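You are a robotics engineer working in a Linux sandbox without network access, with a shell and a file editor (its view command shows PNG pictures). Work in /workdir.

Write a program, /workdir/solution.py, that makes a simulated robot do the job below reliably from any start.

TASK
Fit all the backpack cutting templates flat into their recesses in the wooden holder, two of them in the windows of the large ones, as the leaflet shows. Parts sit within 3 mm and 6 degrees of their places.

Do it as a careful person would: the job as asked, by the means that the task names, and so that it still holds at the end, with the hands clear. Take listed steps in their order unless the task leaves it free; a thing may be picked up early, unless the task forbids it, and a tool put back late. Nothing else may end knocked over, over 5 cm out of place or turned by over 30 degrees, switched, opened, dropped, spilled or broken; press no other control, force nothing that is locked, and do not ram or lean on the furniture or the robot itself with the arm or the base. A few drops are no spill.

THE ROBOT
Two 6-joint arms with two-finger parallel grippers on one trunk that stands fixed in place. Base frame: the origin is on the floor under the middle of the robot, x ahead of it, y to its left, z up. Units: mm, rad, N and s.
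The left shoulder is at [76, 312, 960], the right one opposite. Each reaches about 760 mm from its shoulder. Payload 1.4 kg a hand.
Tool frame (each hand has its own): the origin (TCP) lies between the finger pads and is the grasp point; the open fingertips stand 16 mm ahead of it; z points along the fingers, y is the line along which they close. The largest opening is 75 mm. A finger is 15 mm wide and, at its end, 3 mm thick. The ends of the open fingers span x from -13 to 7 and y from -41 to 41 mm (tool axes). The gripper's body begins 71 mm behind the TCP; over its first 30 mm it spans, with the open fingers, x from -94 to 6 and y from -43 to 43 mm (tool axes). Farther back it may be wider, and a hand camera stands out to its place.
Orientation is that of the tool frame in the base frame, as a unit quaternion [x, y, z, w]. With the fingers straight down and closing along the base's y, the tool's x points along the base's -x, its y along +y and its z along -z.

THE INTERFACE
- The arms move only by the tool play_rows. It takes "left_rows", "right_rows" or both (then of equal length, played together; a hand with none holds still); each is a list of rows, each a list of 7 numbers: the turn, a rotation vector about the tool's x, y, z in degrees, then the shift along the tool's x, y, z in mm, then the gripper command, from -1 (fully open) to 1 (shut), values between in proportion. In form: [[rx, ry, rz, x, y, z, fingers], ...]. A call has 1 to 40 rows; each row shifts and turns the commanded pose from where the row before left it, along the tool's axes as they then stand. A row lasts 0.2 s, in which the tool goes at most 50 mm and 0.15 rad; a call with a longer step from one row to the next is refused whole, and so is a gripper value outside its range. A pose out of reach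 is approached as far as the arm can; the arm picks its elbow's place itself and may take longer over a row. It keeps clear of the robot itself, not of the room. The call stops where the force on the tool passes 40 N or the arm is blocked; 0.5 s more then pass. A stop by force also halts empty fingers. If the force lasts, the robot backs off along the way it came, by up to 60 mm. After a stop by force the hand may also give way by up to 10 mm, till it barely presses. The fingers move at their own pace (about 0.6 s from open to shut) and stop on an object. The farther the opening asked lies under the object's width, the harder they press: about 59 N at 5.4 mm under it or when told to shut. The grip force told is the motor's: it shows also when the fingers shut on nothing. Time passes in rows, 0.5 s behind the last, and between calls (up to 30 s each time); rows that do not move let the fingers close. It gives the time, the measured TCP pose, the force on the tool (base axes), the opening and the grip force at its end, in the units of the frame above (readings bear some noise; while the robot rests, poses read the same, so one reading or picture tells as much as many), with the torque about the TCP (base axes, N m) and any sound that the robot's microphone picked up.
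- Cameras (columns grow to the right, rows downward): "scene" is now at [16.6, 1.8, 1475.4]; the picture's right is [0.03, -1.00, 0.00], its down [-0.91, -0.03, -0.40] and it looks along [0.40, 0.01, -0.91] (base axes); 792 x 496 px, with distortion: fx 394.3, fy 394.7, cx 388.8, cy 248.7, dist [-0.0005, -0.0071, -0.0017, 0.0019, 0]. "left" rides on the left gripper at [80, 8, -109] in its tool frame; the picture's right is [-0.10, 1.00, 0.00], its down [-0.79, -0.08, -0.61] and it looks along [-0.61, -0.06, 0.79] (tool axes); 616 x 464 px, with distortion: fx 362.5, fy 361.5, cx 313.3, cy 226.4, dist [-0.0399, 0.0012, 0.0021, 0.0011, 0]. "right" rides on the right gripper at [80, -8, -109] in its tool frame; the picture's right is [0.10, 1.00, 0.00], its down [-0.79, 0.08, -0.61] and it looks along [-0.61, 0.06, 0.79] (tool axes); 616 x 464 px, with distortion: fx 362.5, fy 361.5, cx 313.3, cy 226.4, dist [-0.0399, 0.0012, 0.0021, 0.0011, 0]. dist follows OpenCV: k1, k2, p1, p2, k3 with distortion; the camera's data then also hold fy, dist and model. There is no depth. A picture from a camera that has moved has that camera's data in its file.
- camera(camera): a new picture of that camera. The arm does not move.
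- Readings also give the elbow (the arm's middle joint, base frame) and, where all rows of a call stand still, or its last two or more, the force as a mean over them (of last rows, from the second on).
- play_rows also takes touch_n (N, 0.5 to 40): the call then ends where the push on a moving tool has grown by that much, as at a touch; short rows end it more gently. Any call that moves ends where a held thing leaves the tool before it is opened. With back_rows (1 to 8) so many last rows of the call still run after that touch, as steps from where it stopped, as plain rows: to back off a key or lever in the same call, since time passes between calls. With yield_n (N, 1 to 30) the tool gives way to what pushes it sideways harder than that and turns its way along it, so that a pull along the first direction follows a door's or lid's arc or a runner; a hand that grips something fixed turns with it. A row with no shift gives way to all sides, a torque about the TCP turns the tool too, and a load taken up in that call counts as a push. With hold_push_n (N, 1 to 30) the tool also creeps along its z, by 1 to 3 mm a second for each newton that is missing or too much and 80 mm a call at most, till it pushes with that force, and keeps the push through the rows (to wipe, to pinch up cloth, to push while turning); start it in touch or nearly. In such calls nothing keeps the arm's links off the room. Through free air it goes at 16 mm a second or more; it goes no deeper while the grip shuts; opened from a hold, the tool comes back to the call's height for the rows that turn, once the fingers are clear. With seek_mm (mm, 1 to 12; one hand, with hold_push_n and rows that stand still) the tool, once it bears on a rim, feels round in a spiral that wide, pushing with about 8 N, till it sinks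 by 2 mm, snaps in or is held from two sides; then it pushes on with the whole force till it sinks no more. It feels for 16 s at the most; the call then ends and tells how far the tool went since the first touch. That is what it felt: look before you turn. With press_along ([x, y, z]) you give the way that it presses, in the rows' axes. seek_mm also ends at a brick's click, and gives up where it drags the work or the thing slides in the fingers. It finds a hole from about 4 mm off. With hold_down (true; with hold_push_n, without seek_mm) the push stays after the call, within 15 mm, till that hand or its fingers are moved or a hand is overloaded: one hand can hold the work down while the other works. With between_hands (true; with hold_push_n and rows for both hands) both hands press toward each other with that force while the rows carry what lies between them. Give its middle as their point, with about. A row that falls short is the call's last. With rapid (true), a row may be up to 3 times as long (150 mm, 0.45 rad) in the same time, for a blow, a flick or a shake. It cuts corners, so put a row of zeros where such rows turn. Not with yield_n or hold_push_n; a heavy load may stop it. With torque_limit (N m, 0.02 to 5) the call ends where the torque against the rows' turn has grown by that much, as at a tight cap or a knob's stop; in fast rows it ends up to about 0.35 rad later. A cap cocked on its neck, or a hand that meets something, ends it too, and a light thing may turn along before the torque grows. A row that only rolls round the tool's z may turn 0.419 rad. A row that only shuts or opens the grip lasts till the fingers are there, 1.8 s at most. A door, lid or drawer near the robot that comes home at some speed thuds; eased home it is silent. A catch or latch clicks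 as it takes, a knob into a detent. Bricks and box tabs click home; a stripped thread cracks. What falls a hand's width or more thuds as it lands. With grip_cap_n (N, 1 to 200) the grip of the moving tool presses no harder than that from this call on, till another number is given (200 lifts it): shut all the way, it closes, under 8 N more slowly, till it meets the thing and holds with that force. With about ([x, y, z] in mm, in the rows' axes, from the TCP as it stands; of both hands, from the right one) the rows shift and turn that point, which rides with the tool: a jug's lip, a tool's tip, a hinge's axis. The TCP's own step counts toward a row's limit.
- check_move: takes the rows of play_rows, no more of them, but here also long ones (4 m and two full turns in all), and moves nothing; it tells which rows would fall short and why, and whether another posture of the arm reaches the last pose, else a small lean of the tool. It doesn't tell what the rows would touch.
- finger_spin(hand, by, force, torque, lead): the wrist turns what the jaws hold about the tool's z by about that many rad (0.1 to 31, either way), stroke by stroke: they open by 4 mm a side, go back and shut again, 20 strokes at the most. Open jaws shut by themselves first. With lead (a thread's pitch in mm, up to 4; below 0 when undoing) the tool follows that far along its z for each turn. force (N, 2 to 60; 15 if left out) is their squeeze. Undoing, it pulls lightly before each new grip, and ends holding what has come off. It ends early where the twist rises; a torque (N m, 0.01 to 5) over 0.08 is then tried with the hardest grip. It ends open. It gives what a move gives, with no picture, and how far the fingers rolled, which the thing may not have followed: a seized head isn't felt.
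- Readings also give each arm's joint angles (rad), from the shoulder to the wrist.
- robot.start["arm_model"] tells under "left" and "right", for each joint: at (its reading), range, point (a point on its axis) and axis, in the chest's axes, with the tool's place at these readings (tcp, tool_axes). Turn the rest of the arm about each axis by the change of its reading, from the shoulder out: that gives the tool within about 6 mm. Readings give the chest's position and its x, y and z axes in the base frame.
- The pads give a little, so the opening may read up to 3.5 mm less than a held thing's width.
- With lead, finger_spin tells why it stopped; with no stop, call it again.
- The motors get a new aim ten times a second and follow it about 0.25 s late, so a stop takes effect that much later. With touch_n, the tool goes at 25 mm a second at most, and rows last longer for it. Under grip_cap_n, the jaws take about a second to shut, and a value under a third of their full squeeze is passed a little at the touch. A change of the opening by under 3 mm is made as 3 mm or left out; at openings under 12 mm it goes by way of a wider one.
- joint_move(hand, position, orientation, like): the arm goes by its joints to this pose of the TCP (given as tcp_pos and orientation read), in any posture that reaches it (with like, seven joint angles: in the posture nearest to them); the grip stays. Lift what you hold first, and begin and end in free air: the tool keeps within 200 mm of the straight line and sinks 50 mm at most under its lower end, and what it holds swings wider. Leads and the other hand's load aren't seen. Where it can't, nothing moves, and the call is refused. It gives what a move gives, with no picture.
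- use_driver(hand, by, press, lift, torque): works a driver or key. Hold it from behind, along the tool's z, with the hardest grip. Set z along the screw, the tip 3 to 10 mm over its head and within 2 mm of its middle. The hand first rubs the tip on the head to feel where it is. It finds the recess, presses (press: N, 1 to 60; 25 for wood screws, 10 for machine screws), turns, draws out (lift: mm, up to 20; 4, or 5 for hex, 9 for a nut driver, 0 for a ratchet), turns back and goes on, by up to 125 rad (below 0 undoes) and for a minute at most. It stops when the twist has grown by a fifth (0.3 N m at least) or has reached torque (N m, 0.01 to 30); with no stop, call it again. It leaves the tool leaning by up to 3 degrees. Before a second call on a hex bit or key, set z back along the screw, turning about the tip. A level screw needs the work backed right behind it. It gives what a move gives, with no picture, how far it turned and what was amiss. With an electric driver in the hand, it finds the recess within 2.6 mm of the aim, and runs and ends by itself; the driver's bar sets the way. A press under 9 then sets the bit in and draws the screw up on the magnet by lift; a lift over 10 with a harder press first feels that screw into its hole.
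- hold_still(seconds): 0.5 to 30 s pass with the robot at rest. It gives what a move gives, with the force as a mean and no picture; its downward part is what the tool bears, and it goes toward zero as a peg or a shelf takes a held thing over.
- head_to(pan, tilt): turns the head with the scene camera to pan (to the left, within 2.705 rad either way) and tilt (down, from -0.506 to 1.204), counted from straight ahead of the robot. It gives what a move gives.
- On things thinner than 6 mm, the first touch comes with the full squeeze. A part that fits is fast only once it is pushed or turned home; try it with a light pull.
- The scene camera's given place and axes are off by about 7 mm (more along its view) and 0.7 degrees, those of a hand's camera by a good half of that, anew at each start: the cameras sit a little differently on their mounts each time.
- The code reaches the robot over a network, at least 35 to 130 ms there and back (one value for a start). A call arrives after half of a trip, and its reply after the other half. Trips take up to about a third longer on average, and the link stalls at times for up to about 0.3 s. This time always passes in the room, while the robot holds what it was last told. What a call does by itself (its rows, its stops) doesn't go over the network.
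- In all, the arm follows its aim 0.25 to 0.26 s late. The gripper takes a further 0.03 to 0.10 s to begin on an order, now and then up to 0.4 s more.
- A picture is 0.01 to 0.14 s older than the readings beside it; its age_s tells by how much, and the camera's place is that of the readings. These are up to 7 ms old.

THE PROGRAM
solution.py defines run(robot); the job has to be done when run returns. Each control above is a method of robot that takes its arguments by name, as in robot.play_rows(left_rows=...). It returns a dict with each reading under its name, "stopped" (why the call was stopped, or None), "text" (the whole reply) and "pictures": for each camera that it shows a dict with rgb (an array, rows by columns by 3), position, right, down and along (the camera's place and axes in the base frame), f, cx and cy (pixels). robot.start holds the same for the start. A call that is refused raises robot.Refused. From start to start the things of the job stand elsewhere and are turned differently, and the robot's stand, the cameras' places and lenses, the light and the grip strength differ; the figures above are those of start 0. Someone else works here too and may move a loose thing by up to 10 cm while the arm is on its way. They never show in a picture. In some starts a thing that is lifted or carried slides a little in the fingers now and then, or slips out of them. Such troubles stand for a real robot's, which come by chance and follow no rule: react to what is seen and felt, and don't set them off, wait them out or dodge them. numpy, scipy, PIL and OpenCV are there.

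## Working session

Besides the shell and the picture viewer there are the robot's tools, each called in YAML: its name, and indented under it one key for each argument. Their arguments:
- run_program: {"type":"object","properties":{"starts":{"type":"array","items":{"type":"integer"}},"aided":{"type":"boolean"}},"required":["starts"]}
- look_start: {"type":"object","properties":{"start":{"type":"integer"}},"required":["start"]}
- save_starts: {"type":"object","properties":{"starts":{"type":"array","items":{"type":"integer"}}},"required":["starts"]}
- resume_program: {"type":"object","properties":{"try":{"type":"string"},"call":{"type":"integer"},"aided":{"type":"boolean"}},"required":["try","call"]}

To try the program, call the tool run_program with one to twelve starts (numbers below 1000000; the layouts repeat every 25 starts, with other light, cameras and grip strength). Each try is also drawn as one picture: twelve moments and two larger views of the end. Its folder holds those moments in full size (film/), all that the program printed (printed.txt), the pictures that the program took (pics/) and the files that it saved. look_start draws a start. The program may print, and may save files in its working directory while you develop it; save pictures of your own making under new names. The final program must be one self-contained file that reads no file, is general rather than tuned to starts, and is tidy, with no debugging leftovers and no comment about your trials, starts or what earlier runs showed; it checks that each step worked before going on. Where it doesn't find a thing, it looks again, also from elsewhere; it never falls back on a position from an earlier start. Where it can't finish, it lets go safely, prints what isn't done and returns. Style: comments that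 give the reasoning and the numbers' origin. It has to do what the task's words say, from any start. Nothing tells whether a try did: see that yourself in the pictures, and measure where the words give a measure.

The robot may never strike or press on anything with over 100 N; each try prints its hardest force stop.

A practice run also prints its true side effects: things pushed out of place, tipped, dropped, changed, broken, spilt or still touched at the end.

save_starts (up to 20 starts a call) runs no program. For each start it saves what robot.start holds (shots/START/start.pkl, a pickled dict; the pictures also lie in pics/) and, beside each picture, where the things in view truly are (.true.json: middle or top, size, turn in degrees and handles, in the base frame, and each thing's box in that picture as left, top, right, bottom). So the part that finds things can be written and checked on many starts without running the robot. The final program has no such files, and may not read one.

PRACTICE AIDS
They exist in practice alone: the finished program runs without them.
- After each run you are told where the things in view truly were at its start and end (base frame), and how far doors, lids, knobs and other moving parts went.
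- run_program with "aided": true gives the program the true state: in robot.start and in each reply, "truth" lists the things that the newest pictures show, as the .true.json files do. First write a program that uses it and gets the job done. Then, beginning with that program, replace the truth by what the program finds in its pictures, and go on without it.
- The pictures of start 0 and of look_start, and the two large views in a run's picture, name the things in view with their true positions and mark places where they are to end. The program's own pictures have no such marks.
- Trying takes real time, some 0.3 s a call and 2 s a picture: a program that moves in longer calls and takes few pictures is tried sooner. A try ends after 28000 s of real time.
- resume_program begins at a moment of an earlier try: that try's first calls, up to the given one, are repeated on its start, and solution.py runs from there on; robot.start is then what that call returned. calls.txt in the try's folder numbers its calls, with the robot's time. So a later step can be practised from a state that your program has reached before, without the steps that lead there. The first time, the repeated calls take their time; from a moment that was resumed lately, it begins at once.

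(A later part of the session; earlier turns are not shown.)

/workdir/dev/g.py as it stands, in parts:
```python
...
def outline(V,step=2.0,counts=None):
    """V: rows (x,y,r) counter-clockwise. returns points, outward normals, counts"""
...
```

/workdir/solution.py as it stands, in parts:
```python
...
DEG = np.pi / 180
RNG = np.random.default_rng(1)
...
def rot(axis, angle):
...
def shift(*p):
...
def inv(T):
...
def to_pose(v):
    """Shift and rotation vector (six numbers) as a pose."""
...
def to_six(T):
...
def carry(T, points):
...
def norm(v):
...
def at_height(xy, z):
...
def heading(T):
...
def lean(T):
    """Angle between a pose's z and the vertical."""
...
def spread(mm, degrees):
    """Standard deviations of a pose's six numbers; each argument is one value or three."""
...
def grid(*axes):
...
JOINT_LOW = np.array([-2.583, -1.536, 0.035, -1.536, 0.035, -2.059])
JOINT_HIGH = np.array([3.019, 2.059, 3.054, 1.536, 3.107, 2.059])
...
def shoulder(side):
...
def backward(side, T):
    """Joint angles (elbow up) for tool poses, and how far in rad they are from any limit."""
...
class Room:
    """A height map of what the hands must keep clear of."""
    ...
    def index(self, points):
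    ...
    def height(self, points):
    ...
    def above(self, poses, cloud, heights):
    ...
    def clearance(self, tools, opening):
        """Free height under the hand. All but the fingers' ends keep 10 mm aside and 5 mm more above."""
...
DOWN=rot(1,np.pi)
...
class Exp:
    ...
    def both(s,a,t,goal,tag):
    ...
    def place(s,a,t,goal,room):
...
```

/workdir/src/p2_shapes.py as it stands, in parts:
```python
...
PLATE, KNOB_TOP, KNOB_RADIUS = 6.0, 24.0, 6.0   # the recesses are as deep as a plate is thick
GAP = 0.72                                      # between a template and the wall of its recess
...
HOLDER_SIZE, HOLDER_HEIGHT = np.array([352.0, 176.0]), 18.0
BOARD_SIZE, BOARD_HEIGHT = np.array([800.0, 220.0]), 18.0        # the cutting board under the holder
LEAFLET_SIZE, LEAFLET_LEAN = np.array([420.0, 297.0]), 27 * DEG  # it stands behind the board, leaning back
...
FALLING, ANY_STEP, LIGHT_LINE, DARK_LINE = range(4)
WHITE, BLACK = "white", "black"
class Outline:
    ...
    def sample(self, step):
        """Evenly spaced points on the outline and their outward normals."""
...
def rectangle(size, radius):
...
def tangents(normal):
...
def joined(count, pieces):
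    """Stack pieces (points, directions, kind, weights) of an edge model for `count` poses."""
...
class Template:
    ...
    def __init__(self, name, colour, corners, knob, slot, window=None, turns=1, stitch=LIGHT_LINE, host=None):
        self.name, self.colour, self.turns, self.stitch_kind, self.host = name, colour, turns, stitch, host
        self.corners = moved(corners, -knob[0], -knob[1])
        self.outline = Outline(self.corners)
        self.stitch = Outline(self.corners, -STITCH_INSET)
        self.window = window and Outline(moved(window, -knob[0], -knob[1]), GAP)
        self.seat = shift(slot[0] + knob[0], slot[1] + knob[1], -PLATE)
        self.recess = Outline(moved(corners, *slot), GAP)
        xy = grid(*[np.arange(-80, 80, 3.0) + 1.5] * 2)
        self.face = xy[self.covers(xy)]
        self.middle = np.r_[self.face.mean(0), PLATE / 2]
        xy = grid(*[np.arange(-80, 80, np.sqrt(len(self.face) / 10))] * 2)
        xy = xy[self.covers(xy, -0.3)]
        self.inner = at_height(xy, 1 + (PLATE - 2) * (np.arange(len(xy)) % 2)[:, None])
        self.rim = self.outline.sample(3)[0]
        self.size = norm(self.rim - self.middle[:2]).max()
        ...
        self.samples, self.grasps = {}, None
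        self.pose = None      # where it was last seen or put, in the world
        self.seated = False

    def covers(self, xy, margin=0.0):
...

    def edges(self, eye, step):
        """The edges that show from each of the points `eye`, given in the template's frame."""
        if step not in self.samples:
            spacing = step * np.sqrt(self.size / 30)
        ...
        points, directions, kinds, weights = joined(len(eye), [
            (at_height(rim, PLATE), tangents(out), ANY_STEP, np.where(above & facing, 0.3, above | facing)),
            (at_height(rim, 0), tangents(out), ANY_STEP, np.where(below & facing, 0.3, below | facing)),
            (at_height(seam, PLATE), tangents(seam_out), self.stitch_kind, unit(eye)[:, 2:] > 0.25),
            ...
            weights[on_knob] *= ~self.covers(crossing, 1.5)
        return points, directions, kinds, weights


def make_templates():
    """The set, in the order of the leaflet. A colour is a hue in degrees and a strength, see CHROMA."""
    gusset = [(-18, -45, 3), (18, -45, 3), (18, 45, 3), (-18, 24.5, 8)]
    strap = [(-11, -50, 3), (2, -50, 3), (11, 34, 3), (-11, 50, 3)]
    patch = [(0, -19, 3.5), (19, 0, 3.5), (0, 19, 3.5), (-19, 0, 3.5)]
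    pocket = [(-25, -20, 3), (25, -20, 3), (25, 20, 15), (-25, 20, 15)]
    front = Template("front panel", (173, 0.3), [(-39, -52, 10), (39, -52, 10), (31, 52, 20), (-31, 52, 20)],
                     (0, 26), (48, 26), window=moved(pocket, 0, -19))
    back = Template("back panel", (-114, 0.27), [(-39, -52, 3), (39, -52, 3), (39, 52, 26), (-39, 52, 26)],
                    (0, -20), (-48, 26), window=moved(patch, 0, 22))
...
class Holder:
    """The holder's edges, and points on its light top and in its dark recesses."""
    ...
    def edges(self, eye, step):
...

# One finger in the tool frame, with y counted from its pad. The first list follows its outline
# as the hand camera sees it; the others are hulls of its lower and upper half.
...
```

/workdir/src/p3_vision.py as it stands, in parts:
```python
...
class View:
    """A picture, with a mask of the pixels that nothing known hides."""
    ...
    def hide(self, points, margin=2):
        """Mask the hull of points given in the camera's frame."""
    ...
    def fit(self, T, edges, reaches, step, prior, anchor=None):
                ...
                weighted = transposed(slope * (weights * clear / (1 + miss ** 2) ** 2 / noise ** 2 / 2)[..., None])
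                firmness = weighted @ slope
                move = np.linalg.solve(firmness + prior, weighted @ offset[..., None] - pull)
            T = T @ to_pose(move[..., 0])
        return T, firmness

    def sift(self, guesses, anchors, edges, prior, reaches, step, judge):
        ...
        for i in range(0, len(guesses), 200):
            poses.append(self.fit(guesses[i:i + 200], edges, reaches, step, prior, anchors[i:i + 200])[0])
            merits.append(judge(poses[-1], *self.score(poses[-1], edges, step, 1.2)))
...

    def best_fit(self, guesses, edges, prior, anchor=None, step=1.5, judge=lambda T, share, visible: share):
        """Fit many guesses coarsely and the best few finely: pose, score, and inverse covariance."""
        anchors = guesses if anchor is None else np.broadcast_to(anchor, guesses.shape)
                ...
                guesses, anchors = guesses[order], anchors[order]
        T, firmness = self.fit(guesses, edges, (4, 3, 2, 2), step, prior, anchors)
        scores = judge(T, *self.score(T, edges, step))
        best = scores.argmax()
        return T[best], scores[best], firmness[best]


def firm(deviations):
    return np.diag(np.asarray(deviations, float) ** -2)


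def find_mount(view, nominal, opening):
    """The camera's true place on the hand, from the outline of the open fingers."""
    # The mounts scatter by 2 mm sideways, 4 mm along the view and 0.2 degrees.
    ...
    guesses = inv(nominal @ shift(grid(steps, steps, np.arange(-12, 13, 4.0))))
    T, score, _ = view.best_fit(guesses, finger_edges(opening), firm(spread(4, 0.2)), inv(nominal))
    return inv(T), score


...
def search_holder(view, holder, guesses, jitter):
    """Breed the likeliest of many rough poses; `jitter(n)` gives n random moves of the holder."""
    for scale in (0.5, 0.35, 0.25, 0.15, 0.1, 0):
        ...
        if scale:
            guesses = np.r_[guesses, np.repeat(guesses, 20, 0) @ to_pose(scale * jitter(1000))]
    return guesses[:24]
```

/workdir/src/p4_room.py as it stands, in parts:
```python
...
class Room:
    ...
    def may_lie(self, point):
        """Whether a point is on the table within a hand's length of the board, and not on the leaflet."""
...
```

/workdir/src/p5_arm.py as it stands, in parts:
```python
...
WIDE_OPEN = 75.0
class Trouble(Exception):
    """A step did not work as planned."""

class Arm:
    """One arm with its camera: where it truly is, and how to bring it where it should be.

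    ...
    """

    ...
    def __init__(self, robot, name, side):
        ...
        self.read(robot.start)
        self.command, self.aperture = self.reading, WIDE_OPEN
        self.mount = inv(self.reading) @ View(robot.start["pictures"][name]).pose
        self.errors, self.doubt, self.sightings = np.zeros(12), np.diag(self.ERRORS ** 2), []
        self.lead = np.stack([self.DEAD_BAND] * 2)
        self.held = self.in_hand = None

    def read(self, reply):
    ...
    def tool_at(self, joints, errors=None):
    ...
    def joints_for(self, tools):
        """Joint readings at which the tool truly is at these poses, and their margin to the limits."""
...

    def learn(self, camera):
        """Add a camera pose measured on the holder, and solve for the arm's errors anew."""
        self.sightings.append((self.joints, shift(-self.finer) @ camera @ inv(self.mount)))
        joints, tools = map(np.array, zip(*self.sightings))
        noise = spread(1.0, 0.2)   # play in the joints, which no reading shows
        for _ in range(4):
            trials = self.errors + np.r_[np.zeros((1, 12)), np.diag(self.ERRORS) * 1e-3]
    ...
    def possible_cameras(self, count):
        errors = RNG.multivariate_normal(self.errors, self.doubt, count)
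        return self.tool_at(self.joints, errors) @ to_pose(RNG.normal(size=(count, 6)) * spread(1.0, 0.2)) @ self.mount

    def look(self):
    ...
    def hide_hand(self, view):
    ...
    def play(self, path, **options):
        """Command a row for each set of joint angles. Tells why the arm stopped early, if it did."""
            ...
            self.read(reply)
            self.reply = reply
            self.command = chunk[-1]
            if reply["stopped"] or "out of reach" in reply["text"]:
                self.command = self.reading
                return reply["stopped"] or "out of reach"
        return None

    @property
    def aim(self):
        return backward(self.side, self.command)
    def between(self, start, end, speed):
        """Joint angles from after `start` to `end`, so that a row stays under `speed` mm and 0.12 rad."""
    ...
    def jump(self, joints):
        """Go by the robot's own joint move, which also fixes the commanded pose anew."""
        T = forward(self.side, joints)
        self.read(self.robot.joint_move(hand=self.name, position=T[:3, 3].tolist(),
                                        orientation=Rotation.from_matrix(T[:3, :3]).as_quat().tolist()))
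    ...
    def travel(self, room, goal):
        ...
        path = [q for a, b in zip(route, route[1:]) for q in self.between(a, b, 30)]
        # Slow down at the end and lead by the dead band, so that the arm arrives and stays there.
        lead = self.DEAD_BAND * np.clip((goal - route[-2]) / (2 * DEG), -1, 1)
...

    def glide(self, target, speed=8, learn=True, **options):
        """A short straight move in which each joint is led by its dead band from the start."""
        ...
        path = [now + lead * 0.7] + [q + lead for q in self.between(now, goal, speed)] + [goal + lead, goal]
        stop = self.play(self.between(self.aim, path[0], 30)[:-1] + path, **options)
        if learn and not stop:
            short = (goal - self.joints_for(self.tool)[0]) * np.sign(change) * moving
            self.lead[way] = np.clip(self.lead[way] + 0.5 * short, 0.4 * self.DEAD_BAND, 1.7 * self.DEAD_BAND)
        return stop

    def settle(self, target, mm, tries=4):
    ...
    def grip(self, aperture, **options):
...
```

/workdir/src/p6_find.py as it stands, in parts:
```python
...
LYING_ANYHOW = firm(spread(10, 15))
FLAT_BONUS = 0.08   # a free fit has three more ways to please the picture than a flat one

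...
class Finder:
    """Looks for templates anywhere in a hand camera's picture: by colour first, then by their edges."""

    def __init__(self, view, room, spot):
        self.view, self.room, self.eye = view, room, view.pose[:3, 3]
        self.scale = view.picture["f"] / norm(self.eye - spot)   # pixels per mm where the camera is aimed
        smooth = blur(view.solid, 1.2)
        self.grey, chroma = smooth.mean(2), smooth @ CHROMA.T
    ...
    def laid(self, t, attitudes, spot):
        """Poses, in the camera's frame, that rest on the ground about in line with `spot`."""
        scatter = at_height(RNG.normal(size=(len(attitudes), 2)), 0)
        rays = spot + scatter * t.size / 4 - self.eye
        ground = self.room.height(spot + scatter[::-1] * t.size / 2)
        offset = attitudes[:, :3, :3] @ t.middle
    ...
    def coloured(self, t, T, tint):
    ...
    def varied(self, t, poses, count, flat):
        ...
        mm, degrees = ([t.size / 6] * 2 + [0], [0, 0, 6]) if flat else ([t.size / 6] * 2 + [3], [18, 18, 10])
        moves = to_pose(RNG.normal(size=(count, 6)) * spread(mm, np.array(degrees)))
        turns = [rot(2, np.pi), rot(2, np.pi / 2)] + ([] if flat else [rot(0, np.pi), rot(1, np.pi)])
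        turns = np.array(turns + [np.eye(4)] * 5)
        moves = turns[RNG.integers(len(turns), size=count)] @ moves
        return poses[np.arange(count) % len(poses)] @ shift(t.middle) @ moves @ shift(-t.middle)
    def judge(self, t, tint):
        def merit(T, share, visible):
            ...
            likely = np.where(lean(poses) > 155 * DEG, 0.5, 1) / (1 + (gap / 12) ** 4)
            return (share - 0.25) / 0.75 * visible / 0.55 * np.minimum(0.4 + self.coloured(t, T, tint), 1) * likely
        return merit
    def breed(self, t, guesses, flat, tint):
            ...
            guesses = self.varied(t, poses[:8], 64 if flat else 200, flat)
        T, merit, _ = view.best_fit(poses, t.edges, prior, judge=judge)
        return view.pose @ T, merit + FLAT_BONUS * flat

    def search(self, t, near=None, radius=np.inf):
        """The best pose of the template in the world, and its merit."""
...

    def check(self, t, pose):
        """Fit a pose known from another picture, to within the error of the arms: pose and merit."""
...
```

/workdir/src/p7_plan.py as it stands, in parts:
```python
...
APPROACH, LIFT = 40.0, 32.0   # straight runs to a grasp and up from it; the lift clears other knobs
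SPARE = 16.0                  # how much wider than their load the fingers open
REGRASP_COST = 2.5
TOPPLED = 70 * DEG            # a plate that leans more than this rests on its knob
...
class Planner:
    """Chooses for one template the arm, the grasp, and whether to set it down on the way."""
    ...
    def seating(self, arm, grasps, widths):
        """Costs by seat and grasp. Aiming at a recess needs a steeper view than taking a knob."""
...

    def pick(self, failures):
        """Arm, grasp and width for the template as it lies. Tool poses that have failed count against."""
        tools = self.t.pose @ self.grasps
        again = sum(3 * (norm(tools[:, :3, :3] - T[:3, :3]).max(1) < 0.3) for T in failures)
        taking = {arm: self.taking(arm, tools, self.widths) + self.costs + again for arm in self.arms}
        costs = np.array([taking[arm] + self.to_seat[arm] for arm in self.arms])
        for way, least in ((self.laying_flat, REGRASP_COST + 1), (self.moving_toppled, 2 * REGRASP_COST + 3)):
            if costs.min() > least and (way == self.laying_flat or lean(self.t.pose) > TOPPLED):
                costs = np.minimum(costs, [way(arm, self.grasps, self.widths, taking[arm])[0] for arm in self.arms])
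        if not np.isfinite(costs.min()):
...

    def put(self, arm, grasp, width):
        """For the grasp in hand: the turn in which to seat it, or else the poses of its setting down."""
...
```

```bash
cd /workdir; python - <<'E'
p='/workdir/src/p2_shapes.py';s=open(p).read()
s=s.replace('''    def edges(self, eye, step):
        """The edges that show from each of the points `eye`, given in the template's frame."""
''','''    def edges(self, eye, step, upper=1.0, lower=1.0):
        """The edges that show from each of the points `eye`, given in the template's frame.

        `upper` and `lower` weigh the plate's two rims against the stitching and the knob.
        """
''').replace("ANY_STEP, np.where(above & facing, 0.3, above | facing)),","ANY_STEP, upper * np.where(above & facing, 0.3, above | facing)),")
s=s.replace("ANY_STEP, np.where(below & facing, 0.3, below | facing)),","ANY_STEP, lower * np.where(below & facing, 0.3, below | facing)),")
s=s.replace('''        return points, directions, kinds, weights


def make_templates''','''        return points, directions, kinds, weights

    def top_edges(self, eye, step):
        """What shows of a template that is sunk in its recess."""
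        return self.edges(eye, step, lower=0)

    def marks(self, eye, step):
        """Stitching and knob, which tell a template from an empty recess of its shape."""
        return self.edges(eye, step, upper=0, lower=0)


def make_templates''')
s=s.replace('''        self.pose = None      # where it was last seen or put, in the world
        self.seated = False
''','''        self.pose = None      # where it was last seen or put, in the world; None while it is lost
        self.hints = []       # places to look first
        self.failures = []    # tool poses with which it could not be taken or seated
        self.seated = False
''')
s=s.replace('''# One finger in the tool frame''','''def sheet_edges(size):
    xy, out = rectangle(size, 1).sample(8)
    return lambda eye, step: joined(len(eye), [(at_height(xy, 0), tangents(out), FALLING, 1)])


# One finger in the tool frame''')
open(p,'w').write(s)

p='/workdir/src/p3_vision.py';s=open(p).read()
s=s.replace('''        return T[best], scores[best], firmness[best]
''','''        return T[best], scores[best]

    def refit(self, edges, expected, possible, count, step=1.5):
        """Fit a model whose pose in the world is roughly known; `possible` are samples of what it may be."""
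        camera = inv(self.pose)
        prior = np.linalg.inv(np.cov(to_six(inv(expected) @ possible).T))
        T, score = self.best_fit(camera @ np.r_[expected[None], possible[:count]], edges, prior, camera @ expected, step)
        return self.pose @ T, score
''').replace('''finely: pose, score, and inverse covariance."""''','''finely: the best pose and its score."""''')
s=s.replace("        T, firmness = self.fit(guesses, edges, (4, 3, 2, 2), step, prior, anchors)","        T = self.fit(guesses, edges, (4, 3, 2, 2), step, prior, anchors)")
s=s.replace('''                firmness = weighted @ slope
                move = np.linalg.solve(firmness + prior, weighted @ offset[..., None] - pull)''','''                move = np.linalg.solve(weighted @ slope + prior, weighted @ offset[..., None] - pull)''').replace("        return T, firmness\n","        return T\n")
s=s.replace("anchors[i:i + 200])[0])","anchors[i:i + 200]))").replace("T, score, _ = view.best_fit","T, score = view.best_fit")
s=s.replace('''def find_mount(''','''def scatter(count, mm, degrees):
    """Random small moves."""
    return to_pose(RNG.normal(size=(count, 6)) * spread(np.array(mm), np.array(degrees)))


def find_mount(''')
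s=s.replace('''    """Breed the likeliest of many rough poses; `jitter(n)` gives n random moves of the holder."""''','''    """Breed the likeliest of many rough poses; `jitter` holds typical errors of theirs."""''').replace("to_pose(scale * jitter(1000))","to_pose(scale * RNG.permutation(jitter)[:1000])")
open(p,'w').write(s)

p='/workdir/src/p6_find.py';s=open(p).read()
s=s.replace("T, merit, _ = ","T, merit = ")
s=s.replace("        scatter = at_height(RNG.normal(size=(len(attitudes), 2)), 0)\n        rays = spot + scatter * t.size / 4 - self.eye\n        ground = self.room.height(spot + scatter[::-1] * t.size / 2)","        aside = at_height(RNG.normal(size=(len(attitudes), 2)), 0)\n        rays = spot + aside * t.size / 4 - self.eye\n        ground = self.room.height(spot + aside[::-1] * t.size / 2)")
s=s.replace("        moves = to_pose(RNG.normal(size=(count, 6)) * spread(mm, np.array(degrees)))\n","").replace("turns[RNG.integers(len(turns), size=count)] @ moves","turns[RNG.integers(len(turns), size=count)] @ scatter(count, mm, degrees)")
s=s.replace('''            return (share - 0.25) / 0.75''','''            on_holder = self.room.height(poses[:, :3, 3]) > self.room.levels[0] - 1
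            if on_holder.any():
                likely[on_holder] *= np.clip(self.view.score(T[on_holder], t.marks, 3, 1.0)[0] / 0.2 - 0.75, 0, 1)
            return (share - 0.25) / 0.75''')
a=s.index("    def search(self");b=s.index("    def check(self")
s=s[:a]+'''    def search(self, t, radius, lowest=0):
        """The best pose within `radius` of the aim, and its merit. `lowest` 1 leaves the holder out."""
        tint, neutral = self.tint(t), t.colour in (WHITE, BLACK)
        spots = [s for s in self.spots(t, tint) if self.room.may_lie(s) and norm(s - self.aim) < radius
                 and self.room.height(s) < self.room.levels[lowest] + 1]
        found = [(None, 0.0)]
        for flat in (True, False):
            for spot in spots[:4 if neutral else 3]:
                attitudes = rot(2, RNG.uniform(0, 2 * np.pi, 1500)) if flat else t.attitudes(3000)
                guesses = self.laid(t, attitudes, spot)
                if not neutral:
                    colour = self.coloured(t, guesses, tint)
                    if colour.max() < 0.4:
                        continue
                    guesses = guesses[np.argsort(-colour)]
                found.append(self.breed(t, guesses[:200 if flat else 600], flat, tint))
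                if flat and found[-1][1] > SURE:
                    return found[-1]
        return max(found, key=lambda f: f[1])

'''+s[b:]
s=s.replace('''    def __init__(self, view, room, spot):
        self.view, self.room, self.eye = view, room, view.pose[:3, 3]
        self.scale = view.picture["f"] / norm(self.eye - spot)   # pixels per mm where the camera is aimed
''','''    def __init__(self, view, room, aim):
        self.view, self.room, self.aim, self.eye = view, room, aim, view.pose[:3, 3]
        self.scale = view.picture["f"] / norm(self.eye - aim)   # pixels per mm
''')
s=s.replace("FLAT_BONUS = 0.08 ","SURE, LIKELY, FAINT = 0.62, 0.3, 0.2   # merits: beyond doubt, enough if two pictures agree, worth a look\nFLAT_BONUS = 0.08 ")
open(p,'w').write(s)

p='/workdir/src/p5_arm.py';s=open(p).read()
s=s.replace('''        self.command, self.aperture = self.reading, WIDE_OPEN
''','''        self.command, self.in_step, self.aperture = self.reading, False, WIDE_OPEN
''').replace('''        self.held = self.in_hand = None
''','''        self.held = self.in_hand = self.width = None
        self.parking = backward(side, shift(230, 500 * side, 985) @ DOWN)   # out of the scene camera's way
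''')
a=s.index("    def learn(self");b=s.index("        noise = spread(1.0, 0.2)")
s=s[:a]+'''    def learn(self, camera):
        """Add a camera pose measured on the holder, and solve for the arm's errors anew."""
        self.sightings.append((self.joints, shift(-self.finer) @ camera))
        joints, cameras = map(np.array, zip(*self.sightings))
        tools = cameras @ inv(self.mount)
'''+s[b:]
s=s.replace("self.tool_at(self.joints, errors) @ to_pose(RNG.normal(size=(count, 6)) * spread(1.0, 0.2)) @ self.mount","self.tool_at(self.joints, errors) @ scatter(count, 1.5, 0.3) @ self.mount")
s=s.replace('''            self.reply = reply
            self.command = chunk[-1]
            if reply["stopped"] or "out of reach" in reply["text"]:
                self.command = self.reading
                return reply["stopped"] or "out of reach"
        return None
''','''            self.reply = reply
            self.command = chunk[-1]
            stop = reply["stopped"] or ("out of reach" if "out of reach" in reply["text"] else None)
            if stop or "hold_push_n" in options:
                # The robot has changed its commanded pose, to somewhere near the measured one.
                self.command, self.in_step = self.reading, False
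                return stop
        return None
''')
a=s.index("        self.read(self.robot.joint_move");b=s.index("        # Slow down at the end")
s=s[:a]+'''        self.read(self.robot.joint_move(hand=self.name, position=T[:3, 3].tolist(), like=np.insert(joints, 2, 0).tolist(),
                                        orientation=Rotation.from_matrix(T[:3, :3]).as_quat().tolist()))
        self.command, self.in_step = T, True

    def shortfall(self, room, route):
        """By how much a route lacks room. Near its ends it may be as tight as they are; elsewhere it needs 25 mm."""
        tools = self.tool_at(np.array(route[:1] + [q for a, b in zip(route, route[1:]) for q in self.between(a, b, 8)]))
        free = np.minimum(*room.clearance(tools, max(self.opening, self.aperture)))
        if self.held:
            free = np.minimum(free, room.above(tools @ self.in_hand, self.held.points, room.far) + 8)
        wanted = [min(free[i], 20) - 3 + 0.25 * norm(tools[:, :3, 3] - tools[i, :3, 3]) for i in (0, -1)]
        return (np.minimum(np.minimum(*wanted), 25) - free).max()

    def travel(self, room, goal):
        """Go to joint angles by the lowest clear way: straight, or raised and drawn back at the ends."""
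        if not self.in_step:
            self.jump(self.joints)
        start = self.aim
        raises = np.array([[0, 0, 0, 0, 0, 0], [0, -0.05, 0, 0.02, 0, 0], [0, -0.11, 0, 0.05, 0, 0],
                           [0, -0.2, 0.05, 0.05, 0, 0], [0, -0.35, 0.25, 0.05, 0, 0], [0, -0.65, 0.7, -0.1, 0, 0]])
        tried = []
        for i, j in sorted(grid(*[np.arange(len(raises))] * 2), key=lambda ij: (max(ij), sum(ij))):
            up, over = np.clip([start + raises[i], goal + raises[j]], JOINT_LOW + 0.03, JOINT_HIGH - 0.03)
            route = [start] + [up] * min(i, 1) + [over] * min(j, 1) + [goal]
            tried.append((self.shortfall(room, route), route))
            if tried[-1][0] <= 0:
                break
        route = min(tried, key=lambda way: way[0])[1]
        path = [q for a, b in zip(route, route[1:]) for q in self.between(a, b, 30)]
'''+s[b:]
s=s.replace('''        stop = self.play(self.between(self.aim, path[0], 30)[:-1] + path, **options)
        if learn and not stop:
''','''        stop = self.play(self.between(self.aim, path[0], 30)[:-1] + path)
        if stop:
            raise Trouble(f"the {self.name} arm stopped: {stop}")
        if learn and self.in_step:
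''').replace("def glide(self, target, speed=8, learn=True, **options):","def glide(self, target, speed=8, learn=True):").replace("0.4 * self.DEAD_BAND, 1.7 * self.DEAD_BAND)\n        return stop\n","0.4 * self.DEAD_BAND, 1.7 * self.DEAD_BAND)\n")
s=s.rstrip('\n')+'\n'
open(p,'w').write(s)

p='/workdir/src/p7_plan.py';s=open(p).read()
s=s.replace('''        for way, least in ((self.laying_flat, REGRASP_COST + 1), (self.moving_toppled, 2 * REGRASP_COST + 3)):
            if costs.min() > least and (way == self.laying_flat or lean(self.t.pose) > TOPPLED):
''','''        for way, least in self.detours():
            if costs.min() > least:
''').replace('''    def pick(self, failures):
''','''    def detours(self):
        """The ways to set the template down, each with the least that it can cost."""
        ways = [(self.laying_flat, REGRASP_COST + 1), (self.moving_toppled, 2 * REGRASP_COST + 3)]
        return ways if lean(self.t.pose) > TOPPLED else ways[:1]

    def pick(self):
''').replace("for T in failures)","for T in self.t.failures)")
a=s.index("    def put(self")
s=s[:a]+'''    def put(self, arm, may_seat):
        """For the grasp in hand: the turn in which to seat it, or else the poses of its setting down."""
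        held = arm, inv(arm.in_hand)[None], np.array([arm.width])
        costs = self.seating(*held)[:, 0] + (0 if may_seat else np.inf)
        best = costs.min(), rot(2, 2 * np.pi * costs.argmin() / self.t.turns), None
        for way, least in self.detours():
            if best[0] > least:
                cost, release, rest = (a[0] for a in way(*held, np.zeros(1)))
                if cost < best[0]:
                    best = cost, None, (release, rest)
        if not np.isfinite(best[0]):
            raise Trouble("there is no place to put it")
        return best[1:]
'''
open(p,'w').write(s)
E
cat > src/p8_job.py <<'E'


# --------------------------------------------------------------------------------------- the job

GRIP_FORCE = 25    # holds a knob firmly, yet lets a plate right itself when it is pressed home
PRESS_FORCE = 8
HOLDER_SEEN = 0.45  # the share of the holder's edges that must be met; chance meets about a quarter


def level(T):
    return shift(T[:3, 3]) @ rot(2, heading(T))


def apart(t, a, b):
    """The farthest that a point of the template lies from its twin in another pose."""
    return norm(carry(a, t.points) - carry(b, t.points)).max()


def nearest_twin(t, pose, to):
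    """Of the poses that look alike, because the outline is symmetric, the one nearest to another."""
    return min((pose @ rot(2, 2 * np.pi * k / t.turns) for k in range(t.turns)), key=lambda T: apart(t, T, to))


class Job:
    def __init__(self, robot):
        self.robot = robot
        self.templates = make_templates()
        self.holder = Holder(self.templates)
        self.arms = [Arm(robot, "left", 1), Arm(robot, "right", -1)]
        self.board = self.leaflet = self.busy = None

    def room(self, without=None):
        loose = [t for t in self.templates if t is not without and not any(arm.held is t for arm in self.arms)]
        return Room(self.holder, self.board, self.leaflet, loose)

    def use(self, arm):
        """Only one arm is over the table at a time; None parks both."""
        if self.busy and self.busy is not arm:
            self.busy.travel(self.room(), self.busy.parking)
        self.busy = arm

    # ---- the holder, which is the reference for everything else

    def move_holder(self, pose):
        for t in self.templates:
            if t.seated:
                t.pose = pose @ inv(self.holder.pose) @ t.pose
        self.holder.pose = pose

    def overview(self):
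        """Find the holder with the scene camera, and the first time also the board and the leaflet."""
        self.use(None)
        x, y, z, turn = grid(np.arange(320, 720, 18.0), np.arange(-320, 321, 18.0), (745, 785, 825),
                             np.arange(0, 360, 12) * DEG).T
        for pan, tilt in ((0, 1.0), (0.3, 0.85), (-0.3, 0.85)):
            self.robot.head_to(pan=pan, tilt=tilt)
            view = View(self.robot.camera(camera="scene")["pictures"]["scene"], thinnest=1)
            guesses = search_holder(view, self.holder, inv(view.pose) @ shift(x, y, z) @ rot(2, turn),
                                    to_six(scatter(1000, [15, 15, 25], [0, 0, 8])))
            T, score = view.best_fit(guesses[:6], self.holder.edges, firm(spread([20, 20, 15], [0.7, 0.7, 10])), step=3)
            log("overview", score, sixd(view.pose @ T))
            if score > HOLDER_SEEN:
                break
        else:
            raise Trouble("the holder is not in sight")
        self.move_holder(level(view.pose @ T))
        if self.board is None:
            view.pose = self.holder.pose @ inv(T)
            view.hide(carry(T, at_height(self.holder.outline.sample(10)[0], 0)), 4)
            under = self.holder.pose @ shift(0, 0, -HOLDER_HEIGHT)
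            board, score = view.refit(sheet_edges(BOARD_SIZE), under, under @ scatter(600, [50, 30, 0.5], [0.1, 0.1, 6]), 600)
            self.board = level(board)
            upright = shift(0, 0, -BOARD_HEIGHT) @ rot(0, np.pi / 2 - LEAFLET_LEAN) @ shift(0, LEAFLET_SIZE[1] / 2, 0)
            foot = self.board @ shift(0, BOARD_SIZE[1] / 2, 0)
            leaflet, share = view.refit(sheet_edges(LEAFLET_SIZE), foot @ upright,
                                        foot @ scatter(600, [80, 15, 1], [0.5, 0.1, 2]) @ upright, 600)
            self.leaflet = level(leaflet @ inv(upright))
            log("board", score, sixd(inv(self.holder.pose) @ self.board), "leaflet", share, sixd(inv(self.board) @ self.leaflet))

    def fit_holder(self, arm, view, doubt):
        """The holder's pose in a hand's picture, or None. `doubt` are random moves that it may have made."""
        expected = self.holder.pose
        possible = view.pose @ inv(arm.possible_cameras(len(doubt))) @ expected @ doubt
        pose, score = view.refit(self.holder.edges, expected, possible, 12, step=3)
        if score < HOLDER_SEEN + 0.1:
            errors = to_six(inv(expected) @ possible)
            guesses = search_holder(view, self.holder, inv(view.pose) @ possible, errors)
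            T, wider = view.best_fit(guesses, self.holder.edges, np.linalg.inv(np.cov(errors.T)),
                                     inv(view.pose) @ expected, step=3)
            log("  wide holder", score, wider)
            pose, score = max((pose, score), (view.pose @ T, wider), key=lambda found: found[1])
        log("  holder", round(score, 2), sixd(inv(expected) @ pose))
        return pose if score > HOLDER_SEEN else None

    def register(self, arm, view):
        """Correct a picture's place by the holder in it; if the holder has been moved, follow it."""
        for t in self.templates:
            if t.seated:
                view.hide(carry(inv(view.pose) @ t.pose, t.knob_points))
        pose = self.fit_holder(arm, view, scatter(4000, [3, 3, 1], [0.1, 0.1, 0.7]))
        if pose is None:
            before = self.holder.pose
            self.overview()
            raise Trouble(f"the holder was sought anew, {norm((self.holder.pose - before)[:3, 3]):.0f} mm from its place")
        if norm((pose - self.holder.pose)[:2, 3]) > 7 or abs(heading(inv(pose) @ self.holder.pose)) > 2 * DEG:
            self.move_holder(shift(*pose[:2, 3], self.holder.pose[2, 3]) @ rot(2, heading(pose)))
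        view.pose = self.holder.pose @ inv(pose) @ view.pose

    def calibrate(self, arm):
        """Look at the holder from postures as unlike as possible, beginning high above it."""
        nominal, mounts = arm.mount, []
        postures = [(60, 0, 15, 190), (110, -70, 10, 150), (90, 70, 10, 150), (0, 0, 45, 150), (150, 0, -5, 130),
                    (120, -30, 20, 190), (60, 30, 30, 190)]
        for along, swing, tilt, distance in postures:
            spot = self.holder.pose[:3, 3] + [-10, arm.side * along, 0]
            view = self.look_at(spot, swing, tilt, distance, arm)
            mount, score = find_mount(View(view.picture), nominal, arm.opening)
            log("  mount", score, sixd(inv(nominal) @ mount))
            if score > 0.4:
                mounts.append(to_six(inv(nominal) @ mount))
                arm.mount = nominal @ to_pose(np.median(mounts, 0))
            pose = self.fit_holder(arm, view, scatter(6000, 0.5, 0.1))
            if pose is not None:
                arm.learn(self.holder.pose @ inv(pose) @ view.pose)
            if len(arm.sightings) >= 5:
                break
        log("calibrated", arm.name, arm.errors[:6] / DEG, arm.errors[6:9])
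        if len(arm.sightings) < 3:
            raise Trouble(f"the {arm.name} hand's camera does not find the holder")

    # ---- looking for templates

    def look_at(self, spot, swing=0, tilt=0, distance=140, arm=None):
        """A picture of a spot, with the hand swung and tilted by about so many degrees."""
        arm = arm or self.arms[int(spot[1] < 0)]
        self.use(arm)
        room = self.room()
        yaw, pitch, extra = grid(np.arange(-90, 91, 10) * DEG, np.arange(-15, 66, 5) * DEG, (0, 50, 100, 200)).T
        azimuth = np.arctan2(*(spot - shoulder(arm.side))[1::-1])
        tools = shift(spot) @ rot(2, azimuth + yaw) @ rot(1, -pitch) @ DOWN @ shift(10, 0, -distance - extra)
        joints, margin = arm.joints_for(tools)
        cost = np.abs(yaw / DEG - swing) + 2 * np.abs(pitch / DEG - tilt) + extra
        cost[(margin < 0.08) | (np.minimum(*room.clearance(tools, WIDE_OPEN)) < 40)] = np.inf
        if not np.isfinite(cost.min()):
            raise Trouble("a place is out of the cameras' reach")
        arm.aperture = WIDE_OPEN
        arm.travel(room, joints[cost.argmin()])
        return arm.hide_hand(arm.look())

    def study(self, t, spot):
        """Look at a spot from several sides, till the pictures agree on how the template lies there."""
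        finders, poses = [], []
        for swing, tilt in ((0, 0), (60, 20), (-60, 20), (0, 35)):
            finders.append(Finder(self.look_at(spot, swing, tilt, 115), self.room(t), spot))
            pose, merit = finders[-1].search(t, 70)
            log("  study", t.name, round(merit, 2), pose is not None and (sixd(pose)[:3], round(lean(pose) / DEG)))
            if merit > FAINT:
                poses.append(pose)
            if merit > SURE and lean(pose) < 3 * DEG:
                t.pose = pose
                return True
            if len(finders) > 1 and not poses:
                return False
            if len(finders) > 1:
                checks = max(([finder.check(t, pose) for finder in finders] for pose in poses),
                             key=lambda fits: sum(merit for _, merit in fits))
                checks.sort(key=lambda fit: -fit[1])
                log("  agree", [round(m, 2) for _, m in checks], [round(lean(p) / DEG) for p, _ in checks])
                if checks[1][1] > LIKELY + 0.1 * (len(finders) == 2) - 0.05 * (len(finders) == 4):
                    t.pose = checks[0][0] @ to_pose(to_six(inv(checks[0][0]) @ checks[1][0]) / 2)
                    return True
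        return False

    def spots(self, columns, rows):
        """Places on the ground, given in the board's frame."""
        room = self.room()
        spots = carry(self.board, at_height(grid(columns, rows), 0))
        return [at_height(spot[:2], room.height(spot)) for spot in spots if room.may_lie(spot)]

    def survey(self):
        """Take stock: go over both ends of the board, and look closer at what one picture leaves in doubt."""
        for side in (1, -1):
            hunches = []
            for spot in self.spots((275 * side,), (-110, 0, 110)) + self.spots((410 * side,), (110, 0, -110)):
                finder = Finder(self.look_at(spot), self.room(), spot)
                for t in self.templates:
                    if t.pose is None:
                        pose, merit = finder.search(t, 150, lowest=1)
                        log("  survey", t.name, round(merit, 2), round(lean(pose) / DEG)) if pose is not None else 0
                        if merit > SURE and lean(pose) < 3 * DEG:
                            t.pose = pose
                        elif merit > FAINT:
                            hunches.append((merit, t, carry(pose, t.middle[None])[0]))
            for merit, t, spot in sorted(hunches, key=lambda hunch: -hunch[0]):
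                if t.pose is None and all(norm(spot - hint) > 40 for hint in t.hints):
                    t.hints.append(spot)
        for t in self.templates:
            if t.pose is None and t.hints:
                self.study(t, t.hints[0])

    def find(self, t):
        """Look where the template is likeliest, then everywhere, nearest first."""
        centre = t.hints[0] if t.hints else self.holder.pose[:3, 3]
        studied = t.hints[:3]
        if any(self.study(t, spot) for spot in studied):
            return
        for spot in sorted(self.spots(np.arange(-560, 561, 140), (-130, -20, 90, 200)), key=lambda s: norm(s - centre)):
            pose, merit = Finder(self.look_at(spot), self.room(), spot).search(t, 170)
            log("  find", t.name, spot, round(merit, 2))
            if merit > FAINT:
                spot = carry(pose, t.middle[None])[0]
                if merit > LIKELY + 0.1 or all(norm(spot - old) > 30 for old in studied):
                    studied.append(spot)
                    if self.study(t, spot):
                        return
        raise Missing("it is nowhere to be seen")

    def lose(self, t, spot, why):
        t.pose, t.seated, t.hints = None, False, [spot]
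        raise Trouble(why)

    # ---- taking a template

    def look_again(self, arm, t):
        """From just over the template, see whether it still lies as thought."""
        spot = carry(t.pose, t.middle[None])[0]
        finder = Finder(arm.hide_hand(arm.look()), self.room(t), spot)
        pose, merit = finder.check(t, t.pose)
        other, better = finder.search(t, 150) if merit < SURE + 0.1 else (None, 0)
        log("  again", round(merit, 2), sixd(inv(t.pose) @ pose), round(better, 2),
            other is not None and sixd(inv(t.pose) @ nearest_twin(t, other, pose)))
        if better > max(merit + 0.1, FAINT):
            if better < SURE and apart(t, nearest_twin(t, other, pose), pose) > 10:
                self.lose(t, carry(other, t.middle[None])[0], "it lies otherwise than thought")
            pose = nearest_twin(t, other, pose)
        elif merit < FAINT:
            self.lose(t, spot, "it is no longer there")
        t.pose = pose

    def see_load(self, arm, view):
        """Measure how the held template sits in the fingers, and mask it in the picture."""
        t, tool = arm.held, view.pose @ inv(arm.mount)
        if arm.opening < arm.width - 4:
            raise Trouble("it slipped out of the fingers")
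        pads, fits = shift(0, 0, 9), []
        for size in (1, 5):   # The pads fix three ways of moving; in the others it may also have slid.
            slid = pads @ scatter(200, [1.2 * size, 0.5, 1.2 * size], [0.5, 1.2 * size, 0.5]) @ inv(pads)
            spun = scatter(200, 0, [0, 0, 2.5 * size])
            fits.append(view.refit(t.edges, tool @ arm.in_hand, tool @ slid @ arm.in_hand @ spun, 16 if size == 1 else 200))
        pose, score = fits[int(fits[1][1] > fits[0][1] + 0.08)]
        log("  held", [round(f[1], 2) for f in fits], sixd(inv(tool @ arm.in_hand) @ pose), arm.opening)
        arm.in_hand = inv(tool) @ pose
        view.hide(carry(arm.mount_inverse @ arm.in_hand, t.points))
        return score

    def pick(self, t):
        planner = Planner(self.arms, self.room(t), t, self.holder.pose @ t.seat)
        arm, grasp, width = planner.pick()
        log("pick", t.name, arm.name, round(planner.debug, 1), "pitch", round(np.arctan2(-grasp[2, 0], -grasp[2, 2]) / DEG), width, round(lean(t.pose) / DEG))
        self.use(arm)
        planned, arm.aperture = t.pose, width + SPARE + 8
        t.failures.append(planned @ grasp)
        arm.travel(self.room(), arm.joints_for(planned @ grasp @ shift(0, 0, -APPROACH))[0])
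        self.look_again(arm, t)
        if apart(t, planned, t.pose) > 14:
            t.failures.pop()
            return
        arm.aperture = width + SPARE
        arm.glide(t.pose @ grasp @ shift(0, 0, -APPROACH / 2))
        arm.glide(t.pose @ grasp)
        arm.settle(t.pose @ grasp, 1.5, 2)
        # Closing centres the thing and squares it to the pads; the rest of the miss stays.
        miss = to_six(inv(arm.tool) @ t.pose @ grasp)
        arm.grip(0, grip_cap_n=GRIP_FORCE)
        log("  grip", miss / K6, arm.opening)
        if abs(arm.opening - width + 0.5) > 3.5:
            self.let_go(arm, width)
            raise Trouble("the fingers missed it")
        arm.held, arm.width, arm.in_hand = t, width, to_pose(miss * [1, 0, 1, 0, 1, 0]) @ inv(grasp)
        taken = arm.tool
        arm.glide(shift(0, 0, LIFT) @ taken)
        if self.see_load(arm, arm.hide_hand(arm.look())) < 0.25:
            arm.glide(taken, learn=False)
            self.let_go(arm, width)
            self.lose(t, taken[:3, 3], "it does not sit in the fingers as planned")
        t.failures.pop()

    def let_go(self, arm, width):
        """Ease off, open, and draw the fingers back along their length."""
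        arm.play(arm.between(arm.aim, arm.joints, 8))
        arm.grip(max(width, arm.opening) + SPARE)
        arm.held = None
        arm.glide(arm.tool @ shift(0, 0, -APPROACH), learn=False)

    # ---- putting it down

    def observe(self, arm, t, turn):
        """From one picture: the held template's pose, and its seat's. Both are true relative to each other."""
        view = arm.hide_hand(arm.look())
        self.see_load(arm, view)
        self.register(arm, view)
        return view, view.pose @ arm.mount_inverse @ arm.in_hand, self.seat_in(view, t) @ turn

    def seat_in(self, view, t):
        """A template's seat. A window shifts with the play of the panel that it is cut in."""
        if not t.host:
            return self.holder.pose @ t.seat
        home = self.holder.pose @ t.host.seat
        mask, view.free = view.free, view.free.copy()
        pose, score = view.refit(t.host.top_edges, home, home @ scatter(100, [0.6, 0.6, 0.1], [0.05, 0.05, 0.5]), 8)
        view.free = mask
        log("  host", round(score, 2), sixd(inv(home) @ pose))
        return pose @ inv(t.host.seat) @ t.seat

    def stands_out(self, view, t, pose, seat):
        """By how many mm the template's rim, as seen from the camera, lies outside its recess.

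        A picture tells heights poorly, but a plate that is not sunk is seen shifted against the recess.
        """
        eye = carry(inv(seat), view.pose[None, :3, 3])
        rim = carry(inv(seat) @ pose, at_height(t.rim, PLATE))
        outside = [t.outline.outside((eye + (rim - eye) * (z - eye[:, 2:]) / (rim - eye)[:, 2:])[:, :2]).max()
                   for z in PLATE + np.array([-0.7, 0, 0.7])]
        return max(min(outside) - GAP, rim[:, 2].mean() - PLATE - 3.5)

    def bring(self, arm, pose, target):
        """The tool pose that takes the held template from a seen pose to a target in the same picture."""
        return arm.tool @ arm.in_hand @ inv(pose) @ target @ inv(arm.in_hand)

    def insert(self, arm, t, turn):
        """Line the template up just over its recess and lower it; if it lands on the rim, feel for the way in."""
        seat = self.holder.pose @ t.seat @ turn
        arm.travel(self.room(), arm.joints_for(shift(0, 0, LIFT) @ seat @ inv(arm.in_hand))[0])
        view, pose, seat = self.observe(arm, t, turn)
        for attempt in range(3):
            for _ in range(3):
                ready = seat @ shift(0, 0, PLATE + 3)
                arm.settle(self.bring(arm, pose, ready), 0.5)
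                view, pose, seat = self.observe(arm, t, turn)
                miss = carry(inv(seat) @ pose, at_height(t.rim, 0)) - at_height(t.rim, PLATE + 3)
                log("  ready", sixd(inv(seat) @ pose), round(norm(miss[:, :2]).max(), 1))
                if norm(miss[:, :2]).max() < 0.9 and np.abs(miss[:, 2]).max() < 2.5:
                    break
            arm.glide(self.bring(arm, pose, seat @ shift(0, 0, -2)), 4, learn=False)
            for felt in (False, True):
                if felt:
                    down = arm.reading[2, :3] * -1
                    arm.play([arm.aim] * 2, hold_push_n=PRESS_FORCE, seek_mm=3, press_along=down.tolist())
                    log("  seek", arm.reply["text"].split("head pan")[-1][20:200].replace("\n", " "))
                view, pose, seat = self.observe(arm, t, turn)
                log("  down", sixd(inv(seat) @ pose), round(self.stands_out(view, t, pose, seat), 2))
                if self.stands_out(view, t, pose, seat) < 0.6:
                    t.pose = pose
                    return True
            arm.glide(shift(0, 0, LIFT / 2) @ arm.tool, learn=False)
            arm.jump(arm.joints)
            view, pose, seat = self.observe(arm, t, turn)
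        arm.glide(shift(0, 0, LIFT / 2) @ arm.tool)
        return False

    def inspect(self, view, t):
        """Whether the template lies flush in its recess; notes where it is if it doesn't."""
        seat = nearest_twin(t, self.seat_in(view, t), t.pose)
        sunk, score = view.refit(t.top_edges, seat, seat @ scatter(200, [0.8, 0.8, 0.5], [0.5, 0.5, 1.5]), 12)
        free, better = view.refit(t.top_edges, seat, seat @ shift(0, 0, 3) @ scatter(200, 4, 5), 200)
        pose = free if better > score + 0.06 else sunk
        marks = view.score((inv(view.pose) @ pose)[None], t.marks, 1.5)[0][0]
        out = self.stands_out(view, t, pose, seat)
        log("  inspect", t.name, round(score, 2), round(better, 2), "marks", round(marks, 2), sixd(inv(seat) @ sunk), sixd(inv(seat) @ free), round(out, 2))
        t.seated = out < 0.8 and marks > 0.12
        t.pose = seat if t.seated else pose
        return t.seated

    def put(self, arm, may_seat):
        t = arm.held
        self.use(arm)
        turn, stopover = Planner(self.arms, self.room(), t, self.holder.pose @ t.seat).put(arm, may_seat)
        if stopover:
            release, rest = stopover
            log("set down", sixd(inv(self.board) @ rest), round(lean(release) / DEG))
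            arm.travel(self.room(), arm.joints_for(shift(0, 0, LIFT) @ release @ inv(arm.in_hand))[0])
            self.see_load(arm, arm.hide_hand(arm.look()))
            # Going 2 mm too low makes sure of the touch; the soft arm then presses with a few newtons.
            arm.glide(shift(0, 0, 12) @ release @ inv(arm.in_hand))
            arm.glide(shift(0, 0, -2) @ release @ inv(arm.in_hand), 5, learn=False)
            t.pose = rest
            self.let_go(arm, arm.width)
        elif self.insert(arm, t, turn):
            self.let_go(arm, arm.width)
            view = arm.hide_hand(arm.look())
            mask = view.free.copy()
            view.hide(carry(inv(view.pose) @ t.pose, t.knob_points))
            self.register(arm, view)
            view.free = mask
            if not self.inspect(view, t):
                raise Trouble("it did not stay in its recess")
        else:
            t.failures.append(arm.tool)
            self.put(arm, False)

    # ---- the whole

    def back_off(self):
        """After a trouble: note what has left the fingers, and get the hand into free air."""
        arm = self.busy
        if arm:
            if arm.held and arm.opening < arm.width - 4:
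                arm.held.pose, arm.held.hints = None, [at_height(arm.tool[:2, 3], self.board[2, 3])]
                arm.held = None
            if np.minimum(*self.room().clearance(arm.tool, arm.opening)) < 20:
                if not arm.held:
                    arm.grip(max(arm.aperture, 2 * KNOB_RADIUS + SPARE))
                arm.play(arm.between(arm.aim, arm.joints + [0, -0.07, 0, 0.04, 0, 0], 8))

    def fit(self, t, steps):
        """Find, take and put the template, again and again, till it is seated or the steps are used up."""
        for step in range(steps + 3):
            holding = [arm for arm in self.arms if arm.held]
            if t.seated or (step >= steps and not holding):
                return
            try:
                if holding:
                    self.put(holding[0], step <= steps)
                elif t.pose is None:
                    self.find(t)
                else:
                    self.pick(t)
            except (Trouble, self.robot.Refused) as trouble:
                print(f"{t.name}: {trouble}")
                self.back_off()
                if isinstance(trouble, Missing):
                    return

    def final_check(self):
        """Look at every seated template once more, from a side from which it was not put in."""
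        for t in self.templates:
            if t.seated:
                spot = carry(t.pose, t.middle[None])[0]
                for swing in (50, -50):
                    arm = self.arms[int(spot[1] < 0)]
                    view = self.look_at(spot, swing * arm.side, 15, 110, arm)
                    mask = view.free.copy()
                    self.register(arm, view)
                    view.free = mask
                    if self.inspect(view, t):
                        break

    def run(self):
        for arm in self.arms:
            arm.jump(arm.parking)
        self.overview()
        for arm in self.arms:
            self.calibrate(arm)
        self.survey()
        for _ in range(3):
            for t in self.templates:
                if not t.seated and (not t.host or t.host.seated):
                    self.fit(t, 14)
            self.final_check()
            if all(t.seated for t in self.templates):
                break
        self.use(None)


def run(robot):
    job = Job(robot)
    try:
        job.run()
    except (Trouble, robot.Refused) as trouble:
        print(f"Stopped: {trouble}")
    left = [t.name for t in job.templates if not t.seated]
    print("Not in place: " + ", ".join(left) if left else "All templates are in place.")
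E
python - <<'E'
p='/workdir/src/p8_job.py';s=open(p).read()
s=s.replace("arm.mount_inverse","inv(arm.mount)").replace('''        mask, view.free = view.free, view.free.copy()
        pose, score = view.refit(t.host''','''        pose, score = view.refit(t.host''').replace('''        view.free = mask
        log("  host"''','''        log("  host"''')
s=s.replace('''        for t in self.templates:
            if t.seated:
                view.hide(carry(inv(view.pose) @ t.pose, t.knob_points))
        pose = self.fit_holder(arm, view, scatter(4000, [3, 3, 1], [0.1, 0.1, 0.7]))
''','''        unmasked = view.free.copy()
        for t in self.templates:
            if t.seated:
                view.hide(carry(inv(view.pose) @ t.pose, t.knob_points))
        pose = self.fit_holder(arm, view, scatter(4000, [3, 3, 1], [0.1, 0.1, 0.7]))
        view.free = unmasked
''').replace('''            mask = view.free.copy()
            view.hide(carry(inv(view.pose) @ t.pose, t.knob_points))
            self.register(arm, view)
            view.free = mask
''','''            self.register(arm, view)
''').replace('''                    mask = view.free.copy()
                    self.register(arm, view)
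                    view.free = mask
''','''                    self.register(arm, view)
''')
open(p,'w').write(s)
p='/workdir/src/p5_arm.py';s=open(p).read()
s=s.replace('''class Arm:''','''class Missing(Trouble):
    """A template has been sought everywhere in vain."""


class Arm:''',1);open(p,'w').write(s)
E
cat > dev/debug.py <<'E'


# ---- development only
import builtins as _b, pickle, time, traceback
np.set_printoptions(precision=2, suppress=True, linewidth=200, legacy="1.25")
K6 = np.array([1, 1, 1, DEG, DEG, DEG])
def sixd(T): return to_six(T) / K6
_out = open('out.txt', 'w'); _t0 = time.time(); _state = dict(t=0, pics=0, calls=0); _LOG = []
def log(*a): _b.print(f"[{_state['calls']} {_state['t']:.0f}s p{_state['pics']}]", *a, file=_out, flush=True)
def print(*a): log('PRINT', *a); _b.print(*a)
class Spy:
    def __init__(s, r): s.r = r; s.start = r.start; s.Refused = r.Refused
    def __getattr__(s, n):
        def f(**k):
            r = getattr(s.r, n)(**k); _state['calls'] += 1; _state['t'] = r.get('time_s', _state['t']); _state['pics'] += n == 'camera'
            if n == 'camera': _state['truth'] = r.get('truth')
            extra = r['text'].split('head pan')[-1].split('\n', 1)[1:]
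            if r.get('stopped') or (n != 'camera' and 'sound' in r['text']): log('  STOP/SOUND', n, r.get('stopped'), r['text'][:200].split('time_s')[0], extra)
            return r
        return f
_look = Arm.look
def _spy_look(a):
    v = _look(a); j = _state['job']
    _LOG.append(dict(n=_state['pics'], h=a.name, pic=v.picture, pose=v.pose, mount=a.mount, opening=a.opening, joints=a.joints, errors=a.errors, doubt=a.doubt, finer=a.finer, held=a.held and a.held.name, in_hand=a.in_hand, width=a.width,
                     holder=j.holder.pose, board=j.board, leaflet=j.leaflet, parts=[(t.pose, t.seated) for t in j.templates], truth=_state.get('truth')))
    return v
Arm.look = _spy_look
_init = Job.__init__
def _spy_init(j, r): _state['job'] = j; _init(j, r)
Job.__init__ = _spy_init
_run = run
def run(robot):
    try: _run(Spy(robot))
    except Exception: print(traceback.format_exc()[-1500:])
    finally:
        for e in _LOG: e['pic'] = dict(e['pic'], rgb=cv2.imencode('.png', e['pic']['rgb'])[1])
        pickle.dump(_LOG, open('log.pkl', 'wb')); log('real', time.time() - _t0, 'cpu', time.process_time())
E
cat > mk.sh <<'E'
cat src/p[1-8]*.py dev/debug.py > solution.py; python -m py_compile solution.py
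E
sh mk.sh; ls runs/013_start12 | head; python -m pyflakes solution.py 2>&1 | head
```

```text
calls.txt
film
film.png
log.pkl
out.txt
pics
printed.txt
solution.py
python3.13: No module named pyflakes
```

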